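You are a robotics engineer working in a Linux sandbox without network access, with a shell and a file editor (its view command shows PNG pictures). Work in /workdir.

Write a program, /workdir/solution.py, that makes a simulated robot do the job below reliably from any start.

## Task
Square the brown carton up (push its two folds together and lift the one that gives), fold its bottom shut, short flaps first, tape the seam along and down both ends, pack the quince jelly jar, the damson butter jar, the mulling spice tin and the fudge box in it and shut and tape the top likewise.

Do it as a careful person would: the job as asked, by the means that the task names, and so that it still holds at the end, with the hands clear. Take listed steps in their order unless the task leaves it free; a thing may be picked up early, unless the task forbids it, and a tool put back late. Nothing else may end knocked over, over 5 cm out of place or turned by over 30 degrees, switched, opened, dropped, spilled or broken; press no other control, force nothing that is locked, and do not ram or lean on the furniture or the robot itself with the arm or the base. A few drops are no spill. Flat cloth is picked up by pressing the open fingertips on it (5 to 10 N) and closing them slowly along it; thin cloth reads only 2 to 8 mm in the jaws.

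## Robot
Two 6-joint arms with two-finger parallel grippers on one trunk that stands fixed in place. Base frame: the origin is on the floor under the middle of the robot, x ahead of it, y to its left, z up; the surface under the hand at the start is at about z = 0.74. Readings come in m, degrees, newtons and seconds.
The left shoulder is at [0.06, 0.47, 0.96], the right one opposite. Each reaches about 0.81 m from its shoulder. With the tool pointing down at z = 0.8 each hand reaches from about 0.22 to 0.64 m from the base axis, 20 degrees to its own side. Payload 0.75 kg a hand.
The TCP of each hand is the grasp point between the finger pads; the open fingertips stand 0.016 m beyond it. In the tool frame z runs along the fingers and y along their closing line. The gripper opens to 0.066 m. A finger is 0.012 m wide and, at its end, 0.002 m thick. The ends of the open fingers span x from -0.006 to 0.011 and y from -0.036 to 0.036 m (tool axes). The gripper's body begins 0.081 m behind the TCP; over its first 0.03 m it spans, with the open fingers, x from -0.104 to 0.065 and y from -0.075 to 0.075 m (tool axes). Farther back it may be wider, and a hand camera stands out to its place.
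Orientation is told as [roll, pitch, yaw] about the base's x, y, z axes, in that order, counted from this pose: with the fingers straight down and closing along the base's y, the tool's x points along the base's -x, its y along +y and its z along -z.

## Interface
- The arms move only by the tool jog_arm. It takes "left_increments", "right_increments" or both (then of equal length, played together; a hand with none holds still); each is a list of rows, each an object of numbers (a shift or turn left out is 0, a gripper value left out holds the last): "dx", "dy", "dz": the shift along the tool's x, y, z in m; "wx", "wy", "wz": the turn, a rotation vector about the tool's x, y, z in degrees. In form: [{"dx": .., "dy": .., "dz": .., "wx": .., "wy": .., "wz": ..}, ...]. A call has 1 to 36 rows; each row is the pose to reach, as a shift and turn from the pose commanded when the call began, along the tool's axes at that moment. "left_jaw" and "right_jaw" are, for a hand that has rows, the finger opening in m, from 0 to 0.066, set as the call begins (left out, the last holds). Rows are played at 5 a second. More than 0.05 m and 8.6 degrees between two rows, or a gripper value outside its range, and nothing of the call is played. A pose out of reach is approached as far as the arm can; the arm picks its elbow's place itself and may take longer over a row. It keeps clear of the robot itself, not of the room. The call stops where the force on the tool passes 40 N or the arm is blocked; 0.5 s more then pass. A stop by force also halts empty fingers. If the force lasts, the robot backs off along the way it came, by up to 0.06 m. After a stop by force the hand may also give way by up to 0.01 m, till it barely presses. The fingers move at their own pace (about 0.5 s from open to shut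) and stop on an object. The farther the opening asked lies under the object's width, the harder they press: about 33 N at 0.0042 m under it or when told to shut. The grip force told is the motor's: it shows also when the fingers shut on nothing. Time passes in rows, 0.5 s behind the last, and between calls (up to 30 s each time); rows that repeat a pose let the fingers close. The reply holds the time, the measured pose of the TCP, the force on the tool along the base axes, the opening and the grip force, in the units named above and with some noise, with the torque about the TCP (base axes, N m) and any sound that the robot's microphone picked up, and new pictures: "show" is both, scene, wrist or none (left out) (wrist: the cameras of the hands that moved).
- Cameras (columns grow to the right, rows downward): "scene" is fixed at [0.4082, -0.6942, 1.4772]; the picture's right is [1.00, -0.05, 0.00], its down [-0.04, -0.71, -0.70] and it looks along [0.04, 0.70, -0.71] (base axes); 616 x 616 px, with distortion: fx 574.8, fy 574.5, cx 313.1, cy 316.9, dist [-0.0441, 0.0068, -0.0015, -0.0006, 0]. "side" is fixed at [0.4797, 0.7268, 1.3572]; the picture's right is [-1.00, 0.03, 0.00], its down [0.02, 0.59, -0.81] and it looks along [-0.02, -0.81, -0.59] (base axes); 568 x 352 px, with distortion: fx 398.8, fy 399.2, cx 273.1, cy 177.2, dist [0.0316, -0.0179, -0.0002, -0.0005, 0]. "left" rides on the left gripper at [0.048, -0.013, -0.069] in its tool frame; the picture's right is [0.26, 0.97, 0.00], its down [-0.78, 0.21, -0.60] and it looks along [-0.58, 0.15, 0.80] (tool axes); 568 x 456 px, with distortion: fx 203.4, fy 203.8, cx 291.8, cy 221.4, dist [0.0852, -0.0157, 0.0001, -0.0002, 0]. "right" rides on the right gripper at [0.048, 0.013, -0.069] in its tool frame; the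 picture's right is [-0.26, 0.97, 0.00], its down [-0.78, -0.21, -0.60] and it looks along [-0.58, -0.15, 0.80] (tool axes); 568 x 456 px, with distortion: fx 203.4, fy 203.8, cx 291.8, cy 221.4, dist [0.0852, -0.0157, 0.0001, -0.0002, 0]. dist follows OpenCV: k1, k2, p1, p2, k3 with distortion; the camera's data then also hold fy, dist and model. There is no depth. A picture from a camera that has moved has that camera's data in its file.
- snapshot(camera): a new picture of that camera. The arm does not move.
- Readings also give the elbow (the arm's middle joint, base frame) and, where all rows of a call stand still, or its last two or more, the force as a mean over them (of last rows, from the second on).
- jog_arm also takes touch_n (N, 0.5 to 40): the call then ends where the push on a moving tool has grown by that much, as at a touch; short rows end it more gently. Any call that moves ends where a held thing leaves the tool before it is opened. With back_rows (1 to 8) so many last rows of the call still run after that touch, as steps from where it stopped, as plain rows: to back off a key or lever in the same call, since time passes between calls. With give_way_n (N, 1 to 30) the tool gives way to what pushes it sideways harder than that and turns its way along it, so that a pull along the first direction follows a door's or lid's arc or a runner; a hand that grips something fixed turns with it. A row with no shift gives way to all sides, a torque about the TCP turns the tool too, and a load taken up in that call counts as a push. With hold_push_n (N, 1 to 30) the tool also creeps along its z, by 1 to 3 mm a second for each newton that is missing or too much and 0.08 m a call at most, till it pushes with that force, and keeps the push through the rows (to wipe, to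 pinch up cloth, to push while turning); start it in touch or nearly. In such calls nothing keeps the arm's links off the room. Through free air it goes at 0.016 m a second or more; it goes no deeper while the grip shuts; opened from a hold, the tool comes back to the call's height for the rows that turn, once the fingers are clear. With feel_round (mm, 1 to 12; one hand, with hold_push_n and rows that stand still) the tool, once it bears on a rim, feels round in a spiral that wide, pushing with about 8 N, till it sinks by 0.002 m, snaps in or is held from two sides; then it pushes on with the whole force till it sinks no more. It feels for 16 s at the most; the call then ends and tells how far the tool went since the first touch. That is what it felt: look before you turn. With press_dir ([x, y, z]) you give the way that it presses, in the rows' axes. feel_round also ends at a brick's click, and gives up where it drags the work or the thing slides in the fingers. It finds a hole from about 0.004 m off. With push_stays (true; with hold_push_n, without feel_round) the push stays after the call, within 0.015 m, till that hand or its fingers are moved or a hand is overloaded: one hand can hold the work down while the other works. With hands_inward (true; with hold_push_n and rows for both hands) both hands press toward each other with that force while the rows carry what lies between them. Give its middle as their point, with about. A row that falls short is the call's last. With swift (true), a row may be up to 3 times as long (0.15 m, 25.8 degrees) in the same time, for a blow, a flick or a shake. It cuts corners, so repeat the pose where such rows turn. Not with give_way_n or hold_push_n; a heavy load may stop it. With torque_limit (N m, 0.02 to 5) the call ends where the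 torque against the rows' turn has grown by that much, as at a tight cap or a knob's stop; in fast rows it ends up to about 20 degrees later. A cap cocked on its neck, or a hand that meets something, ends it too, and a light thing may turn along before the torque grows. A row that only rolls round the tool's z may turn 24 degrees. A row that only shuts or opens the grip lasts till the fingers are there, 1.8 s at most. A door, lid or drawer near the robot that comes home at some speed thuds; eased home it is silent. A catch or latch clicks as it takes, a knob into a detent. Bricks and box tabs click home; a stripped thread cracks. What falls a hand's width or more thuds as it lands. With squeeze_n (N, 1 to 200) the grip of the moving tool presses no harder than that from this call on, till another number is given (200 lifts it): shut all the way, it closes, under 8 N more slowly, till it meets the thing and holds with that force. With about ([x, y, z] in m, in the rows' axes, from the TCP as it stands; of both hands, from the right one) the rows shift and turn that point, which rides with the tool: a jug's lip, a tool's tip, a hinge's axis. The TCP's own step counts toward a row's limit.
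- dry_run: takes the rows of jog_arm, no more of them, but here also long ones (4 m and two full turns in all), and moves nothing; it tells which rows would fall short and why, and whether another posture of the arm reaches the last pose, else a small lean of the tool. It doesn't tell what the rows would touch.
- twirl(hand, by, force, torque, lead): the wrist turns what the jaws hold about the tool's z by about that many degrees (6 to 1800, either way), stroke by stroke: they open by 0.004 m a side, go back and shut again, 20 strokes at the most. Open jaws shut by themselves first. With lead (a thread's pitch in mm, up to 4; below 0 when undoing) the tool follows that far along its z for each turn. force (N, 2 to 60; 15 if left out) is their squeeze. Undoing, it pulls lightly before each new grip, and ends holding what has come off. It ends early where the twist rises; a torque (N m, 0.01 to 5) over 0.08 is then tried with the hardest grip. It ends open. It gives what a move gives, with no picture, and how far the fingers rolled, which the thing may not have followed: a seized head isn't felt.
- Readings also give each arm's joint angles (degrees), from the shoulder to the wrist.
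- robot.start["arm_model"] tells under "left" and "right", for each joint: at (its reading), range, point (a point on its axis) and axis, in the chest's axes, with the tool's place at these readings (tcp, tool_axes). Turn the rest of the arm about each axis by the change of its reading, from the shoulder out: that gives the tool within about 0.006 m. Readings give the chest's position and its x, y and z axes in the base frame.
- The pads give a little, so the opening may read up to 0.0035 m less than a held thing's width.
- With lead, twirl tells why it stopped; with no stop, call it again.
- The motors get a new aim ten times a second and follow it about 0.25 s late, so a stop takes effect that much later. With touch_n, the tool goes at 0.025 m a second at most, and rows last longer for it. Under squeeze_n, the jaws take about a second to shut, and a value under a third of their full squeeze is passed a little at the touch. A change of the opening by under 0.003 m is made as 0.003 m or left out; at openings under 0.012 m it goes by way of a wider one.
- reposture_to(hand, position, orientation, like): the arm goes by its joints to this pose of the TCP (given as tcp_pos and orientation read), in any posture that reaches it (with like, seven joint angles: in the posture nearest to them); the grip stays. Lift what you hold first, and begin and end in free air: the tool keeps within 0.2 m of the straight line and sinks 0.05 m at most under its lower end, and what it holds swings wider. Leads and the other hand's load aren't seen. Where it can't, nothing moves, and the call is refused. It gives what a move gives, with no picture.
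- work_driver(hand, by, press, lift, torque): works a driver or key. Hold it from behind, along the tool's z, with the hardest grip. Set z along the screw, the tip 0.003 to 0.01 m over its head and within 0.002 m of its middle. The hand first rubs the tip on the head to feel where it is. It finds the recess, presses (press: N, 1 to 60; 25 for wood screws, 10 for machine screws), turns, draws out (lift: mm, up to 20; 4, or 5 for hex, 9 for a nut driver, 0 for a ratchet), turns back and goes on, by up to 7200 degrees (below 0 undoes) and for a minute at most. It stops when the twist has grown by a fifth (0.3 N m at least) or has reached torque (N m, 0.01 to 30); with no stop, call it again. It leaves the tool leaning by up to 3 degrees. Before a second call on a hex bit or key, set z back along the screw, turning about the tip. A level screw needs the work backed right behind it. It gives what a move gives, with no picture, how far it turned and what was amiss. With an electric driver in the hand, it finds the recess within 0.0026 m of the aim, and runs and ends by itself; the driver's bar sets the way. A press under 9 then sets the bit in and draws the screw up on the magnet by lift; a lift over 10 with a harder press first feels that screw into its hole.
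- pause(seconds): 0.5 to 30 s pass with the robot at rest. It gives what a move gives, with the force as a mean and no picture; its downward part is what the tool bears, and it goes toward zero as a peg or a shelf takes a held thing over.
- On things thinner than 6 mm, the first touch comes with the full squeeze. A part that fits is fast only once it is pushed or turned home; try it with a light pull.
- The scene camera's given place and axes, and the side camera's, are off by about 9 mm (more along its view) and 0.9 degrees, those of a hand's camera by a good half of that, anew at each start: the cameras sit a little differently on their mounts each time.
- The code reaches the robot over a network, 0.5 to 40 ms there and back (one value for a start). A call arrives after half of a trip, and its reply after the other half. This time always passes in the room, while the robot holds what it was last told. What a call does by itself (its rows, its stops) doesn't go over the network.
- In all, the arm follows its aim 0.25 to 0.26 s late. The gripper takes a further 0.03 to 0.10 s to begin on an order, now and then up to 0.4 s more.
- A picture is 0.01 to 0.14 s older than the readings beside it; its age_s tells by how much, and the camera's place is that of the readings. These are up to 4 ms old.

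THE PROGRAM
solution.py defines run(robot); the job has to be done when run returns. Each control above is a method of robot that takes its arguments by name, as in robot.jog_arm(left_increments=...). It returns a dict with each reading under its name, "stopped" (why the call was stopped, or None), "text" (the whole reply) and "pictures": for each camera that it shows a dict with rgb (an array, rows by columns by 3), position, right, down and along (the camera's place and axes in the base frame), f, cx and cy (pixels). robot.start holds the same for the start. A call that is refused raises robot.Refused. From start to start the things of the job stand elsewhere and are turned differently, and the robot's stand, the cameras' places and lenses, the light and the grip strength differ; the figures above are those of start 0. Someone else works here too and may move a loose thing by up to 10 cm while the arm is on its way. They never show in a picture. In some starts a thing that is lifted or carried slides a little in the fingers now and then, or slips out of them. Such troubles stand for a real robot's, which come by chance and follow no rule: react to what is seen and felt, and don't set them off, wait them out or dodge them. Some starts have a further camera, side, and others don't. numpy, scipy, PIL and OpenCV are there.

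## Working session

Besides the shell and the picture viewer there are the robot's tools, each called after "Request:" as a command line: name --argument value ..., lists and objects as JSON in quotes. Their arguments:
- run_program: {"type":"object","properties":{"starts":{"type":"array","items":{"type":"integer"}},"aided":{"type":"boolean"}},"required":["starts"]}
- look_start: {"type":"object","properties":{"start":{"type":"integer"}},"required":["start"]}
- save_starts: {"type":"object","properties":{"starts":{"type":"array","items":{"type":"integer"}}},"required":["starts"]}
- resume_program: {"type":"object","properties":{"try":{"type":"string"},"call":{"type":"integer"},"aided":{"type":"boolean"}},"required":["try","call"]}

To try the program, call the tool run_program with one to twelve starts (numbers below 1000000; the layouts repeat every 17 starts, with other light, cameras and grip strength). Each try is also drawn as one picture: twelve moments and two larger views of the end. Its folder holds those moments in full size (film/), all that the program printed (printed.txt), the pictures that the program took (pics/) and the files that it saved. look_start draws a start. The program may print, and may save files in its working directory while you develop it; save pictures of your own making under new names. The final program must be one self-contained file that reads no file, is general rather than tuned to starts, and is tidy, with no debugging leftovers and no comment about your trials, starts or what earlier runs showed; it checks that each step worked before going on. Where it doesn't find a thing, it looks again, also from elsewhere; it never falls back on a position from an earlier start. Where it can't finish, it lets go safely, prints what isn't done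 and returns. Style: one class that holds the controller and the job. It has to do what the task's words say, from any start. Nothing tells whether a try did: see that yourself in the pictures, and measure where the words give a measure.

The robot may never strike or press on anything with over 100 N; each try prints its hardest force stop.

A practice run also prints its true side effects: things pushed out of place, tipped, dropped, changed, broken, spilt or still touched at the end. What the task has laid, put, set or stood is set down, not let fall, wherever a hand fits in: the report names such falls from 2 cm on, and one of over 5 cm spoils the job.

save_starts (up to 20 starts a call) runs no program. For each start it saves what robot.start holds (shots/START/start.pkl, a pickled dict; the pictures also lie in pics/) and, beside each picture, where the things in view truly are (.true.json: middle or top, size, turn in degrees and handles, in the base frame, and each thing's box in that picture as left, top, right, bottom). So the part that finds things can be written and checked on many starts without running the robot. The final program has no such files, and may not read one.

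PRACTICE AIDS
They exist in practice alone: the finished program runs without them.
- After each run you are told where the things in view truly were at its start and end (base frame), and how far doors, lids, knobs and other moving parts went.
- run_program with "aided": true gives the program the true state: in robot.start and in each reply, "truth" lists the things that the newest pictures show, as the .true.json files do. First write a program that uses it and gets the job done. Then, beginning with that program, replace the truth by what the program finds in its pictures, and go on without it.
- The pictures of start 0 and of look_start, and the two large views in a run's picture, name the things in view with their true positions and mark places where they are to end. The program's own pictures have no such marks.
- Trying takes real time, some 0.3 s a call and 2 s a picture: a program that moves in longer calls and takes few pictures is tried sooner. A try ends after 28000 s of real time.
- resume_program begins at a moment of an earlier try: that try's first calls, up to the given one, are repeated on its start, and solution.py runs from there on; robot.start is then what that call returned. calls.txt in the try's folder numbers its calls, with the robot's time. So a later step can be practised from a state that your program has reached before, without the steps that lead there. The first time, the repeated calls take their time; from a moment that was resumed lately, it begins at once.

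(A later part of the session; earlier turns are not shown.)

```bash
cd /workdir/src; cat a_math.py b_motion.py c_sight.py
```

```text
"""Erects a flat carton, tapes its bottom, packs four goods in it and tapes its top.

A pose is a pair (point between the fingertips, tool axes). The standing carton's own
coordinates are a along the seam, b to the left of it and h up from the rim.
"""
import cv2
import numpy as np
from scipy.spatial.transform import Rotation

HANDS = ('left', 'right')
TABLE = 0.74

# Arms
SHOULDER = {'left': np.array([0.06, 0.47, 0.96]), 'right': np.array([0.06, -0.47, 0.96])}
JOINT_SIGN = {'left': np.array([-1, 1, 1, -1, 1, -1]), 'right': np.ones(6)}
JOINT_RANGE = np.array([[-175, 175], [-104, 70], [2, 178], [-175, 175], [-105, 126], [-175, 175]])
UPPER_ARM, ELBOW_OFFSET, FOREARM, WRIST_TO_TIP, TCP_TO_TIP = 0.3, 0.05955, 0.3, 0.2157, 0.016
TOOL_DOWN = np.diag([-1.0, 1.0, -1.0])
OPEN = 0.066

# Carton, between the middles of its walls
HALF_LONG, HALF_WIDE, WALL, FLAP = 0.1118, 0.0767, 0.101, 0.076
RIM_UPSIDE_DOWN, RIM_UPRIGHT, FLOOR = TABLE + 0.176, TABLE + 0.105, TABLE + 0.008
FAR, LEFT, NEAR, RIGHT = range(4)

# Goods: width in the jaws and height
GOODS = {'fudge box': (0.052, 0.036), 'spice tin': (0.052, 0.05),
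         'quince jar': (0.054, 0.072), 'damson jar': (0.054, 0.072)}
BOARD = TABLE + 0.008

# Tape gun: u runs from the handle to the head, v across it, w up as it lies
GUN_MIDDLE_HEIGHT = TABLE + 0.029
GUN_GRIP = np.array([-0.05, -0.0165, -0.006])
GUN_ROLLER = np.array([0.1415, -0.05, 0.0])
GUN_DROOP = 48
GUN_WEIGHT_CENTRE = np.array([0.06, -0.02, 0.04])


def vec(*values):
    return np.array(values, float)


def cos(angle):
    return np.cos(np.radians(angle))


def sin(angle):
    return np.sin(np.radians(angle))


def rot_x(angle):
    return np.array([[1, 0, 0], [0, cos(angle), -sin(angle)], [0, sin(angle), cos(angle)]])


def rot_y(angle):
    return np.array([[cos(angle), 0, sin(angle)], [0, 1, 0], [-sin(angle), 0, cos(angle)]])


def rot_z(angle):
    return np.array([[cos(angle), -sin(angle), 0], [sin(angle), cos(angle), 0], [0, 0, 1]])


def from_rotvec(turn):
    return Rotation.from_rotvec(turn, degrees=True).as_matrix()


def to_rotvec(axes):
    return Rotation.from_matrix(axes).as_rotvec(degrees=True)


def aim(azimuth, tilt, spin=0):
    """Tool axes with the fingers tilted from straight down toward an azimuth, spun about themselves."""
    return rot_z(azimuth) @ rot_y(180 - tilt) @ rot_z(spin)


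def lean(azimuth, tilt, axes):
    """The tool axes with the fingertips swung toward an azimuth."""
    return rot_z(azimuth) @ rot_y(-tilt) @ rot_z(-azimuth) @ axes


def raised(pose, height):
    return pose[0] + vec(0, 0, height), pose[1]


def sweep(first, last, step=10):
    return np.linspace(first, last, int(np.ceil(abs(last - first) / step)) + 1)


def arm_chain(hand, joints):
    """The elbow, the wrist, the fingertip pose and the six joint axes."""
    q = joints * JOINT_SIGN[hand]
    waist = rot_z(q[0])
    elbow = SHOULDER[hand] + waist @ rot_y(q[1]) @ vec(ELBOW_OFFSET, 0, UPPER_ARM)
    forearm = waist @ rot_y(q[1] + q[2])
    wrist = elbow + FOREARM * forearm[:, 2]
    rolled = forearm @ rot_z(q[3])
    tool = rolled @ rot_y(q[4]) @ rot_z(q[5])
    axes = np.array([vec(0, 0, 1), waist[:, 1], waist[:, 1], forearm[:, 2], rolled[:, 1], tool[:, 2]])
    return elbow, wrist, (wrist + WRIST_TO_TIP * tool[:, 2], tool), axes * JOINT_SIGN[hand][:, None]


def forward(hand, joints):
    return arm_chain(hand, joints)[2]


def inverse(hand, pose, near=None):
    """Joint angles for a pose, nearest to `near` or else with the wrist bent down; None out of reach."""
    wrist = pose[0] - WRIST_TO_TIP * pose[1][:, 2] - SHOULDER[hand]
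    out, reach = np.hypot(wrist[0], wrist[1]), np.linalg.norm(wrist)
    upper, offset = np.hypot(ELBOW_OFFSET, UPPER_ARM), np.arctan2(ELBOW_OFFSET, UPPER_ARM)
    if not 0.05 < reach < upper + FOREARM:
        return None
    lift = np.arccos((upper ** 2 + reach ** 2 - FOREARM ** 2) / (2 * upper * reach))
    bend = np.arccos((upper ** 2 + FOREARM ** 2 - reach ** 2) / (2 * upper * FOREARM))
    arm = np.degrees([np.arctan2(wrist[1], wrist[0]), np.arctan2(out, wrist[2]) - lift - offset,
                      np.pi - bend + offset])
    m = (rot_z(arm[0]) @ rot_y(arm[1] + arm[2])).T @ pose[1]
    options = [np.r_[arm, np.degrees([np.arctan2(s * m[1, 2], s * m[0, 2]), s * np.arccos(np.clip(m[2, 2], -1, 1)),
                                      np.arctan2(s * m[2, 1], -s * m[2, 0])])] * JOINT_SIGN[hand] for s in (1, -1)]
    joints = options[0] if near is None else min(options, key=lambda q: np.abs(q - near).sum())
    return joints if np.all((joints > JOINT_RANGE[:, 0]) & (joints < JOINT_RANGE[:, 1])) else None


def friction_lag(hand, joints, sense, with_gun):
    """How far each joint trails its command after turning in the given sense (-1 to 1)."""
    elbow, wrist, (point, tool), axes = arm_chain(hand, joints)
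    levers = point + tool @ GUN_WEIGHT_CENTRE - np.array([SHOULDER[hand], SHOULDER[hand], elbow, wrist, wrist, wrist])
    sag = np.sum(axes * np.cross(levers, vec(0, 0, -9.81)), axis=1) * vec(0, 0.15 - 0.1 * sense[1], 0.04, 0.65, 0.35, 1.0)
    elbow, wrist = elbow - SHOULDER[hand], wrist - SHOULDER[hand]
    outward = vec(wrist[0], wrist[1], 0) / np.hypot(wrist[0], wrist[1])
    load = 9.81 * (0.775 * elbow + 1.275 * wrist + 0.063 * tool[:, 2]) @ outward
    rising = vec(-0.12, -0.55 + 0.12 * load, 0, -0.2, -0.22, -0.2)
    falling = vec(0.12, 0.4 + 0.25 * load, 0.8, 0.2, 0.22, 0.2)
    return (rising + falling) / 2 + (rising - falling) / 2 * sense + with_gun * sag


class CartonPacker:
    """The controller of both arms, the eyes and the job."""

    def __init__(self, robot):
        self.robot = robot
        self.reading = robot.start
        self.joints = {hand: self.read_joints(hand) for hand in HANDS}
        self.goal = {hand: self.pose(hand) for hand in HANDS}
        self.sent = dict(self.goal)
        self.sense = {hand: np.zeros(6) for hand in HANDS}
        self.held = {hand: None for hand in HANDS}
        self.gun_lifted = False
        self.sounds = []
        self.init_sight()

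    # ---------------------------------------------------------------- moving

    def call(self, control, **arguments):
        reply = getattr(self.robot, control)(**arguments)
        self.reading = {**self.reading, 'stopped': None, **reply}
        for line in reply.get('text', '').splitlines():
            if line.startswith('heard:'):
                self.sounds += [sound.strip() for sound in line[6:].split(',')]
        return reply

    def read_pose(self, hand):
        axes = Rotation.from_euler('xyz', self.reading[hand + '_orientation'], degrees=True).as_matrix() @ TOOL_DOWN
        return np.array(self.reading[hand + '_tcp_pos']) + TCP_TO_TIP * axes[:, 2], axes

    def read_joints(self, hand):
        return np.delete(np.array(self.reading[hand + '_joint angles'], float), 2)

    def pose(self, hand):
        return self.read_pose(hand)

    def lag(self, hand):
        """How far the fingertips are held off their goal."""
        return self.pose(hand)[0] - self.goal[hand][0]

    def width(self, hand):
        return self.reading[hand + '_grip_width']

    def reach(self, hand, pose, near):
        joints = inverse(hand, pose, near)
        if joints is None:
            raise RuntimeError(f'a place is out of the {hand} arm\'s reach')
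        return joints

    def straight_path(self, hand, poses, step):
        path, (point, axes) = [], self.goal[hand]
        for end_point, end_axes in poses:
            turn = to_rotvec(axes.T @ end_axes)
            count = max(1, int(np.ceil(max(np.linalg.norm(end_point - point) / step, np.linalg.norm(turn) / 6.2))))
            path += [(point + (end_point - point) * part, axes @ from_rotvec(turn * part))
                     for part in np.arange(1, count + 1) / count]
            point, axes = end_point, end_axes
        return path

    def swinging_path(self, hand, poses, step):
        """Straight lines for the fingertips on which the tool turns evenly by the joints, for long ways."""
        path, point, joints, parts = [], self.goal[hand][0], self.joints[hand], np.linspace(0, 1, 31)
        for pose in poses:
            change, shift = self.reach(hand, pose, None) - joints, pose[0] - point
            samples = [forward(hand, joints + change * part)[1] for part in parts]
            rows = np.cumsum([0] + [max(np.linalg.norm(shift) / 30 / step, np.abs(change).max() / 30 / 12,
                                        np.linalg.norm(to_rotvec(a.T @ b)) / 6.5) for a, b in zip(samples, samples[1:])])
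            count = max(1, int(np.ceil(rows[-1])))
            path += [(point + shift * part, forward(hand, joints + change * part)[1])
                     for part in np.interp(np.arange(1, count + 1) / count * rows[-1], rows, parts)]
            point, joints = pose[0], joints + change
        return path

    def commands(self, hand, path):
        """For each pose of a path: the pose to send, the joint angles and their sense of turning."""
        joints, sense, result = self.joints[hand], self.sense[hand], []
        for pose in path:
            following = self.reach(hand, pose, joints)
            sense = np.clip(sense + (following - joints) / 0.25, -1, 1)
            joints = following
            result.append((forward(hand, joints - friction_lag(hand, joints, sense, self.gun_lifted and hand == 'right')), joints, sense))
        return result

    def row(self, hand, pose):
        point, axes = self.sent[hand]
        shift = axes.T @ (pose[0] - point - TCP_TO_TIP * (pose[1][:, 2] - axes[:, 2]))
        return dict(zip(('dx', 'dy', 'dz', 'wx', 'wy', 'wz'), map(float, [*shift, *to_rotvec(axes.T @ pose[1])])))

    def plan(self, targets, step, hold, swing):
        """Paths of equal length for the hands and their commands, in rows that are short enough."""
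        draw = self.swinging_path if swing else self.straight_path
        paths = {hand: draw(hand, poses if isinstance(poses, list) else [poses], step) for hand, poses in targets.items()}
        count = max(map(len, paths.values())) + hold
        paths = {hand: path + path[-1:] * (count - len(path)) for hand, path in paths.items()}
        planned = {hand: self.commands(hand, path) for hand, path in paths.items()}
        longest = max(np.linalg.norm(np.diff([self.sent[hand][0]] + [command[0][0] for command in commands], axis=0), axis=1).max()
                      for hand, commands in planned.items())
        return self.plan(targets, 0.75 * step, hold, swing) if longest > 0.046 and step > 0.008 else (paths, planned, count)

    def move(self, step=0.028, hold=0, swing=False, left=None, right=None, **orders):
        """Takes the hands through a pose or a list of poses."""
        targets = {hand: poses for hand, poses in zip(HANDS, (left, right)) if poses is not None}
        paths, planned, count = self.plan(targets, step, hold, swing)
        done = 0
        while done < count:
            rows = {hand + '_increments': [self.row(hand, command[0]) for command in commands[done:done + 36]]
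                    for hand, commands in planned.items()}
            stop = self.call('jog_arm', **rows, **orders).get('stopped')
            if stop:
                self.after_stop(stop, [hand for hand in HANDS if hand not in paths])
                done = min(done + int(stop.split('row ')[1].split()[0]), count - 1)
                return self.move(step, **{hand: path[done:] for hand, path in paths.items()})
            done = min(done + 36, count)
            for hand, path in paths.items():
                self.sent[hand], self.joints[hand], self.sense[hand] = planned[hand][done - 1]
                self.goal[hand] = path[done - 1]
                if np.abs(self.read_joints(hand) - self.joints[hand]).max() > 45:
                    self.joints[hand] = self.read_joints(hand)

    def after_stop(self, stop, idle):
        """A stop slackens both arms: an idle one presses again. Only letting go of a flap is no trouble."""
        goals = dict(self.goal)
        for hand in HANDS:
            self.sent[hand], self.goal[hand] = self.read_pose(hand), self.pose(hand)
            self.joints[hand] = self.read_joints(hand)
        culprit = 'left' if 'left hand' in stop else 'right'
        for hand in idle:
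            if hand != culprit:
                self.move(**{hand: goals[hand]})
        if 'held thing left' not in stop:
            raise RuntimeError(f'the {culprit} arm was blocked')
        if self.held[culprit]:
            name, self.held[culprit], self.gun_lifted = self.held[culprit], None, False
            raise RuntimeError(f'the {name} slipped out of the fingers')

    def repose(self, hand, pose):
        """Goes to a pose from any posture, which also tells exactly what the arm is commanded."""
        self.joints[hand] = self.reach(hand, pose, None)
        point, axes = self.sent[hand] = self.commands(hand, [pose])[0][0]
        self.goal[hand] = pose
        self.call('reposture_to', hand=hand, position=(point - TCP_TO_TIP * axes[:, 2]).tolist(),
                  orientation=Rotation.from_matrix(axes @ TOOL_DOWN).as_euler('xyz', degrees=True).tolist(),
                  like=np.insert(self.joints[hand], 2, 0).tolist())

    def grip(self, hand, opening, hold=2, **options):
        self.move(hold=hold, **{hand: self.goal[hand], hand + '_jaw': opening}, **options)

    def take(self, hand, name, least, most, **options):
        """Shuts the jaws and checks that something of the right width is in them."""
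        self.grip(hand, 0.0, **options)
        if not least < self.width(hand) < most:
            raise RuntimeError(f'the {name} is not in the jaws')
        self.held[hand] = name

    def release(self, hand, opening, **options):
        self.held[hand] = None
        self.grip(hand, opening, **options)

    def feel(self, steps, tries):
        """Steps each hand by its given shift until it no longer follows."""
        ways = {hand: shift / np.linalg.norm(shift) for hand, shift in steps.items()}
        history = {hand: [] for hand in steps}
        for _ in range(tries):
            for hand, way in list(ways.items()):
                history[hand].append((-self.lag(hand) @ way, -way @ self.reading[hand + '_wrist_force']))
                lag, force = history[hand][-1] - np.min(history[hand][-4:], axis=0)
                if lag > 0.006 or (lag > 0.0025 and force > 9 and history[hand][-1][1] > 14):
                    del ways[hand]
            if not ways:
                return True
            self.move(**{hand: (self.goal[hand][0] + steps[hand], self.goal[hand][1]) for hand in ways})
        return False

    def init_sight(self):
        self.goods, self.gun, self.flaps, self.skew = {}, None, np.zeros(4), 0.0
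```

```bash
cd /workdir/src; sed -n 1,330p d_job.py
```

```text
    # ---------------------------------------------------------------- places on the carton

    def flat(self, along, across, height):
        """A point by the lying carton: along its tube and to the left of the panel that lies on the table."""
        return vec(*self.centre, 0) + rot_z(self.turn) @ vec(along, across, height)

    def at(self, a, b, h):
        return vec(*self.centre, self.rim) + rot_z(self.turn) @ vec(a, b, h)

    def on_flap(self, side, angle, radius, along=0.0):
        """A point on the outside of a flap that is folded in by the angle."""
        hinge, drop = (0.108, 0.004) if side in (FAR, NEAR) else (0.0735, 0.0)
        return self.at(*rot_z(90 * side) @ vec(hinge - radius * sin(angle) + 0.002 * cos(angle), along,
                                               radius * cos(angle) + 0.002 * sin(angle) - drop))

    def lookout(self, hand):
        """A pose clear of the work from which the hand's camera sees the standing carton."""
        side = 1 if hand == 'left' else -1
        axes = aim(-55 * side, 42)
        return vec(*self.centre, self.rim) - 0.27 * axes[:, 2], axes

    # ---------------------------------------------------------------- the job

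    def retry(self, action, *hands, tries=3):
        """Runs an action; after trouble the hands let go and rise, and it begins again."""
        for _ in range(tries - 1):
            try:
                return action()
            except RuntimeError as trouble:
                print('again, as', trouble)
                for hand in hands:
                    self.release(hand, OPEN, squeeze_n=200)
                self.move(**{hand: raised(self.pose(hand), 0.08) for hand in hands})
        return action()

    def survey(self):
        self.move(left=(vec(0.34, 0.14, 1.04), aim(0, 14)), right=(vec(0.34, -0.4, 1.04), aim(0, 14)), swing=True)
        for hand in HANDS:
            self.repose(hand, self.goal[hand])
        self.find_flat_carton()
        self.move(left=(self.flat(-0.04, 0.3, 1.02), aim(0, 20)), right=(self.flat(-0.02, -0.38, 1.02), aim(0, 20)))
        self.find_goods()
        self.find_gun()
        ahead = self.centre[0]
        self.bottom_place = vec(max(0.36, ahead - 0.085), -0.108), -22
        self.turning_x = max(0.335, ahead - 0.1)
        self.top_place = vec(max(0.385, ahead - 0.08), -0.13), -33

    def room_to_goods(self):
        return min((place - self.centre) @ rot_z(self.turn)[:2, 1] for place, _ in self.goods.values()) - 0.113

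    def centre_carton(self):
        """Drags the flat carton to where both hands have room beside it."""
        least = 0.14 + 0.263 - (self.centre - self.gun[0][:2]) @ rot_z(self.turn)[:2, 1]
        most = self.room_to_goods() - 0.2
        way = vec(np.clip(0.42 - self.centre[0], -0.05, 0.025),
                  np.clip(-0.14 - self.centre[1], least, most) if least < most else (least + most) / 2, 0)
        if np.linalg.norm(way) < 0.015:
            return
        point, axes = self.flat(0, -0.075, TABLE + 0.012), aim(self.turn + 90, 15)
        self.move(right=(point + vec(0, 0, 0.08), axes), right_jaw=OPEN, swing=True)
        self.move(right=(point + vec(0, 0, 0.014), axes))
        self.feel({'right': vec(0, 0, -0.004)}, 10)
        self.move(right=[raised(self.goal['right'], -0.003),
                         (self.goal['right'][0] + way * (1.1 + 0.008 / np.linalg.norm(way)) - vec(0, 0, 0.003), axes)], step=0.01)
        self.move(right=(self.goal['right'][0] + vec(0, -0.1, 0.2), axes))
        self.see_lying_carton()

    def square_up(self):
        self.centre_carton()
        for heights in ((0.0015, 0.001), (0.0003, 0.002), (0.003, 0.0), (0.001, -0.001), (0.002, 0.003)):
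            if self.push_folds(*heights):
                self.raise_walls()
            self.move(left=raised(self.goal['left'], 0.1), right=raised(self.goal['right'], 0.1))
            self.move(left=(self.flat(-0.06, 0.15, 1.04), aim(self.turn - 60, 30)), swing=True,
                      right=(self.flat(-0.1, -0.22, 1.04), aim(self.turn + 50, 30)))
            self.see_lying_carton()
            if self.opening > 40:
                return
        raise RuntimeError('the carton does not open')

    def push_folds(self, left_height, right_height):
        """Pokes both folds at the height of their creases and lifts the right one; tells whether it gave."""
        _, inward, up = rot_z(self.turn).T
        left_axes, right_axes = aim(self.turn - 85, 35, -90), aim(self.turn + 90, 29)

        def beside(height):
            return {'left': (self.flat(-0.025, 0.126, TABLE + height), left_axes),
                    'right': (self.flat(-0.025, -0.131 - 2 * HALF_WIDE * cos(self.opening), TABLE + height + 0.005), right_axes)}

        self.move(**beside(0.08), left_jaw=0.0, right_jaw=0.0, swing=True)
        self.see_lying_carton(close=True)
        self.move(**beside(0.016))
        if not self.feel({hand: -0.004 * up for hand in HANDS}, 14):
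            raise RuntimeError('the table is not where it was seen')
        left, right = (self.pose(hand)[0] for hand in HANDS)
        right = right + right_height * up + max(0, 2 * HALF_WIDE * sin(self.opening) - 0.01) * up
        self.move(left=(left + left_height * up, left_axes), right=(right, right_axes))
        self.move(left=(left + left_height * up - 0.018 * inward, left_axes), right=(right + 0.012 * inward, right_axes), step=0.01)
        for _ in range(12):
            self.move(right=(self.goal['right'][0] + 0.006 * inward, right_axes))
            press = -self.lag('right') @ inward
            slid = (self.pose('right')[0] - right) @ inward > 0.03 + press
            if slid or press > (0.022 if self.opening < 8 else 0.005) or np.linalg.norm(self.reading['right_wrist_force']) > 30:
                break
        if slid:
            self.move(right=(self.goal['right'][0] - 0.03 * inward, right_axes))
            return False
        if self.opening >= 8:
            return True
        start, span = self.goal['right'][0], np.linalg.norm(self.pose('left')[0] - self.pose('right')[0])
        arc = [(start + 0.35 * (sin(angle) * up + (1 - cos(angle)) * inward), right_axes) for angle in sweep(0, 12, 1)]
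        self.move(right=arc)
        if np.linalg.norm(self.pose('left')[0] - self.pose('right')[0]) < span - 0.007:
            return True
        self.move(right=arc[::-2] + [(start - 0.04 * inward, right_axes)])
        self.move(left=(left + 0.005 * up, left_axes))
        return False

    def raise_walls(self):
        """Swings the right fold over the left hand's fingertips, bending the creases past square."""
        turn, (_, inward, up) = self.turn, rot_z(self.turn).T
        stop, fold = self.goal['left'][0], self.pose('right')[0] - 0.006 * self.pose('right')[1][:, 0]
        start = np.degrees(np.arcsin((fold[2] - self.pose('left')[0][2]) / (2 * HALF_WIDE)))
        hinge = fold + 0.152 * (cos(start) * inward - sin(start) * up)
        away = np.clip(0.24 - self.room_to_goods(), 0, 0.07)

        def shift(angle):
            return -away * np.clip((angle - 70) / 12, 0, 1) * inward

        def right_pose(angle):
            """The fingers lean over the rising fold and cover it like a roof, so that it cannot ride up."""
            axes = aim(turn + 90, np.interp(angle, (30, 50, 78, 105, 125), (29, 22, -14, -14, 8)))
            radius, depth = np.interp(angle, (30, 50, 72, 88), (0.144, 0.147, 0.147, 0.15)), np.interp(angle, (72, 88), (0, 0.01))
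            corner = hinge + shift(angle) + radius * (sin(angle) * up - cos(angle) * inward)
            return corner + axes @ vec(0.006 + 0.3 * depth, 0, depth), axes

        def left_pose(angle):
            height = np.interp(angle, (30, 60, 75, 90, 105, 135), (0, 0.003, 0.02, 0.045, 0.05, 0.045))
            out = np.interp(angle, (30, 60), (0, 0.005)) - height * cos(angle) / sin(angle)
            return (stop + shift(angle) + height * up + out * inward,
                    aim(turn - 85, np.interp(angle, (75, 100), (35, 62)), np.interp(angle, (70, 86), (-90, 0))))

        for angles in (sweep(start, 70, 4)[1:], sweep(70, 86, 1.05)[1:], sweep(86, 116, 3.5)[1:]):
            self.move(right=[right_pose(angle) for angle in angles], left=[left_pose(angle) for angle in angles])
        for angle in (121, 125, 129, 133, 137):
            self.move(right=right_pose(angle), left=left_pose(angle))
            if self.lag('right') @ (up - inward) > 0.009:
                break
        angles = sweep(angle - 10, 60)
        back = [(right_pose(angle)[0] + shift(90) - shift(angle), right_pose(125)[1]) for angle in angles]
        self.move(right=back + [(back[-1][0] - 0.04 * inward, back[-1][1])], left=[left_pose(max(angle, 110)) for angle in angles])

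    def stand_up(self):
        """Pinches the upper wall, stands the tube bottom up and shears it square."""
        def roof(along, tilt, height=0.0):
            return (self.flat(along, -2 * HALF_WIDE * cos(self.opening) + 0.01,
                              TABLE + 0.005 + 2 * HALF_WIDE * sin(self.opening) + height), aim(self.turn, tilt, -90))

        self.move(right=roof(-0.15, 50, 0.1), right_jaw=OPEN, swing=True)
        self.see_lying_carton(close=True)
        self.move(right=[roof(-0.145, 56, 0.012), roof(-0.1, 60, 0.012)], step=0.02)
        self.centre[0] = max(self.centre[0], 0.375)
        self.move(right=[roof(-0.06, 70, 0.012), roof(-0.033, 85, 0.008)], step=0.016)
        self.take('right', 'carton', 0.001, 0.008)
        self.move(right=raised(self.goal['right'], 0.98 - self.goal['right'][0][2]))
        pitched = self.turn + 90
        self.centre, self.turn = self.bottom_place
        self.rim = RIM_UPSIDE_DOWN

        def hanging(azimuth, height):
            return self.at(0, 0, height) + rot_z(azimuth) @ vec(0, -HALF_WIDE, 0), aim(azimuth, 0)

        self.move(right=[(vec(0.45, -0.17, 0.99), aim(pitched, 0)), hanging(pitched + 25, 0.05), hanging(180 + self.turn, 0.028)],
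                  left=[(self.at(-0.2, 0.14, 0.15), aim(self.turn - 15, 35)), (self.at(-0.22, -0.01, 0.13), aim(self.turn, 50))],
                  swing=True)
        self.move(right=hanging(180 + self.turn, -0.003), step=0.006, squeeze_n=6)
        self.feel({'right': vec(0, 0, -0.005)}, 10)
        self.move(right=raised(self.pose('right'), -0.004), squeeze_n=200)
        self.see_standing_carton()
        axes = aim(self.turn, 50)
        self.centre = self.at(HALF_WIDE * sin(self.skew), 0, 0)[:2]
        self.move(left=[(self.at(-0.2, -0.035, 0.07), axes), (self.at(-0.19, -0.035, 0.015), axes),
                        (self.at(-0.15, -0.035, 0.015), axes)], left_jaw=0.0)
        self.move(left=(self.at(-0.092, -0.035, 0.015), axes), step=0.012)
        self.move(left=(self.at(-0.135, -0.035, 0.015), axes), step=0.006)
        self.move(left=[(self.at(-0.16, -0.035, 0.015), axes), (self.at(-0.19, -0.02, 0.08), axes)], left_jaw=0.04)
        self.release('right', 0.05)
        axes = aim(180 + self.turn, 0)
        self.move(right=[(self.at(0, 0.07, 0.04), lean(self.turn + 90, 8, axes)),
                         (self.at(0, 0.06, 0.1), lean(self.turn + 90, 18, axes)),
                         (self.at(0.02, 0, 0.14), lean(self.turn + 90, 15, aim(self.turn + 130, 0)))])

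    def shut_flaps(self):
        self.see_standing_carton()
        self.fold_short_flaps()
        self.twist_left_flap()
        self.fold_right_flap()
        self.hold_seam()

    def fold_short_flaps(self):
        """Folds the far flap, which braces the tube, then the near one, and leaves the right hand's open fingers on both."""
        upright, left_axes = aim(self.turn, 0, -90), aim(self.turn, 50)

        def far(angle):
            """The sloping back of a finger bears on the flap's edge, which hardly pushes the carton."""
            axes = aim(self.turn, np.interp(angle, (65, 104), (40, 0)), -90)
            depth = np.interp(angle, (0, 55, 65), (0.035, 0.022, 0))
            edge = self.on_flap(FAR, angle, np.interp(angle, (55, 65), (FLAP, 0.052)))
            return edge + axes @ vec(0, -0.036 - 0.466 * depth, depth), axes

        def near(angle):
            return self.on_flap(NEAR, angle, np.interp(angle, (60, 100), (0.054, 0.045))), left_axes

        start = min(self.flaps[FAR], 40) - 12
        self.move(right=raised(far(start), 0.04), right_jaw=OPEN, left=(self.at(-0.19, 0.03, 0.06), left_axes), left_jaw=0.04,
                  swing=True)
        self.see_standing_carton(close=True)
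        self.move(right=[far(angle) for angle in sweep(start, 104, 7)] + [(self.at(0.0785, 0, -0.021), upright)],
                  left=(self.at(-0.135, 0, -0.01), left_axes), step=0.02)
        self.move(left=[near(angle) for angle in sweep(min(self.flaps[NEAR], 40) - 20, 103)], step=0.02)
        self.move(right=[(self.at(*place), upright) for place in ((0.086, 0, 0), (0.086, 0, 0.06), (0.04, -0.012, 0.062))])
        self.move(right=[(self.at(*place), upright) for place in ((0.019, -0.015, 0.034), (0.005, -0.02, 0.005), (0.002, -0.028, -0.025))],
                  step=0.012)
        self.move(left=(self.at(-0.17, 0, 0.06), left_axes))

    def pinch(self, angle, back=0.0, height=0.0):
        """The left hand's pose on the near end of the left flap; at a low rim it dips, to clear the robot's stand."""
        dip = 10 * np.clip(angle / 60, 0, 1) * (self.rim == RIM_UPRIGHT) * (1 + 8 * back)
        return (self.on_flap(LEFT, angle, 0.054, 0.08 + back) + vec(0, 0, height + back * sin(dip)),
                lean(self.turn, -dip, from_rotvec(rot_z(self.turn)[:, 0] * angle) @ aim(self.turn, 80)))

    def twist_left_flap(self):
        """Turns it by a pinch, which does not push the carton away, till it keeps the short flaps down."""
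        start = self.flaps[LEFT]
        self.move(left=self.pinch(start, 0.085, 0.01), left_jaw=0.05, swing=True)
        self.see_standing_carton(close=True)
        start = self.flaps[LEFT]
        self.move(left=[self.pinch(start, 0.06), self.pinch(start)])
        self.take('left', 'left flap', 0.001, 0.008)
        self.move(left=[self.pinch(angle, 0, -0.005) for angle in sweep(start, 72, 6)])

    def fold_right_flap(self):
        """Pushes it over against the left hand's pinch, and then holds it near the far end."""
        axes = aim(max(self.turn + 90, 68), 55)

        def push(angle):
            if angle < -30:
                return self.at(-0.04, -np.interp(angle, (-60, -30), (0.17, 0.105)), np.interp(angle, (-60, -30), (0.0, 0.03))), axes
            return self.on_flap(RIGHT, angle, np.interp(angle, (-30, 30, 90), (0.05, 0.056, 0.046)), -0.04), axes

        start = max(self.flaps[RIGHT] - 30, -60)
        self.move(right=(self.at(0.0, -0.035, 0.11), lean(self.turn + 90, 15, aim(self.turn, 0, -90))))
        self.move(right=[(self.at(-0.02, -0.15, 0.11), aim(max(self.turn + 90, 72), 35)),
                         (push(start)[0] + rot_z(self.turn) @ vec(0, -0.02, 0), axes)])
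        self.see_standing_carton(close=True)
        self.move(right=[push(angle) for angle in sweep(start, 95)])
        self.move(right=[(self.at(0.045, -0.032, -0.004), axes), (self.at(0.045, -0.032, -0.012), axes)], right_jaw=0.03)

    def hold_seam(self):
        """Presses both long flaps down with the left hand's open fingers, one on each."""
        axes = aim(self.turn, 50)

        def push(angle):
            finger = self.on_flap(LEFT, angle, np.interp(angle, (50, 90), (0.055, 0.04)), 0.02)
            return finger - rot_z(self.turn) @ vec(0, 0.034, 0), axes

        self.held['left'] = None
        self.move(left=self.pinch(55), left_jaw=0.014, hold=1)
        self.move(left=[self.pinch(45, 0.07), self.pinch(30, 0.09, 0.05)])
        self.move(left=(self.at(-0.13, 0.03, 0.11), axes), left_jaw=OPEN, swing=True)
        self.see_standing_carton(close=True)
        start = self.flaps[LEFT] - 15
        self.move(left=[raised(push(start), 0.04)] + [push(angle) for angle in sweep(start, 90)]
                  + [(self.at(-0.02, 0, -0.035), axes)], step=0.02)
        self.move(right=(self.at(0.05, -0.07, 0.07), self.goal['right'][1]))
        self.move(right=self.lookout('right'), swing=True)
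        self.see_standing_carton(close=True)

    # ---------------------------------------------------------------- taping

    def gun_grip(self, droop, height=0.0):
        """The right hand's pose on the gun at its resting place, the handle lifted so that the head droops."""
        middle, yaw = self.gun
        head = vec(0.15, 0, -0.025)
        point = middle + rot_z(yaw) @ (head + rot_y(droop) @ (GUN_GRIP - head))
        return point + vec(0, 0, height - TCP_TO_TIP), aim(yaw, 0, 180)

    def gun_pose(self, a, h, tilt, b=0.0):
        """The right hand's pose for the roller's middle at a, b, h, the handle tilted toward the near end."""
        offset, tilt_error, side_error = self.gun_error
        gun = rot_z(self.turn) @ rot_x(-side_error) @ rot_y(tilt_error - tilt) @ np.array([[0, 1, 0], [0, 0, -1], [-1, 0, 0]])
        axes = gun @ rot_y(-GUN_DROOP) @ TOOL_DOWN @ rot_z(180)
        return self.at(*(vec(a, b, h) - offset)) + gun @ (GUN_GRIP - GUN_ROLLER) + TCP_TO_TIP * axes[:, 2], axes

    def suit_gun_to_wrist(self):
        """The wrist has a dead sector; there the jaws turn the gun by a few degrees as they shut."""
        middle, yaw = self.gun
        grip = middle + rot_z(yaw) @ GUN_GRIP
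        toward = np.degrees(np.arctan2(grip[1] - SHOULDER['right'][1], grip[0] - SHOULDER['right'][0]))
        if abs(yaw - toward) < 10:
            yaw = toward + (10 if yaw - toward > -3 else -10)
        self.gun = grip - rot_z(yaw) @ GUN_GRIP, yaw

    def take_gun(self):
        self.suit_gun_to_wrist()
        self.move(right=self.gun_grip(0, 0.16), right_jaw=OPEN, swing=True)
        self.find_gun()
        self.suit_gun_to_wrist()
        self.move(right=self.gun_grip(0, 0.07), swing=True)
        self.move(right=[self.gun_grip(0, 0.04), self.gun_grip(0)], step=0.018)
        self.take('right', 'tape gun', 0.015, 0.035, hold=4, squeeze_n=10)
        self.move(right=[self.gun_grip(droop) for droop in sweep(4, GUN_DROOP, 4)])
        self.grip('right', 0.0, squeeze_n=200)
        self.gun_lifted = True
        self.move(right=self.gun_grip(GUN_DROOP, 0.07))
        self.gun_error = vec(0, -0.005, -0.01), 0.0, 0.0

    def put_gun_back(self):
        self.move(right=self.gun_grip(GUN_DROOP, 0.09), swing=True)
        self.gun_lifted = False
        self.move(right=[self.gun_grip(GUN_DROOP, 0.02)] + [self.gun_grip(droop) for droop in sweep(GUN_DROOP, 0, 5)],
                  step=0.02)
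        self.release('right', OPEN)
        self.move(right=self.gun_grip(0, 0.18))
        self.find_gun()

    def fetch_gun(self):
        self.retry(self.take_gun, 'right')
```

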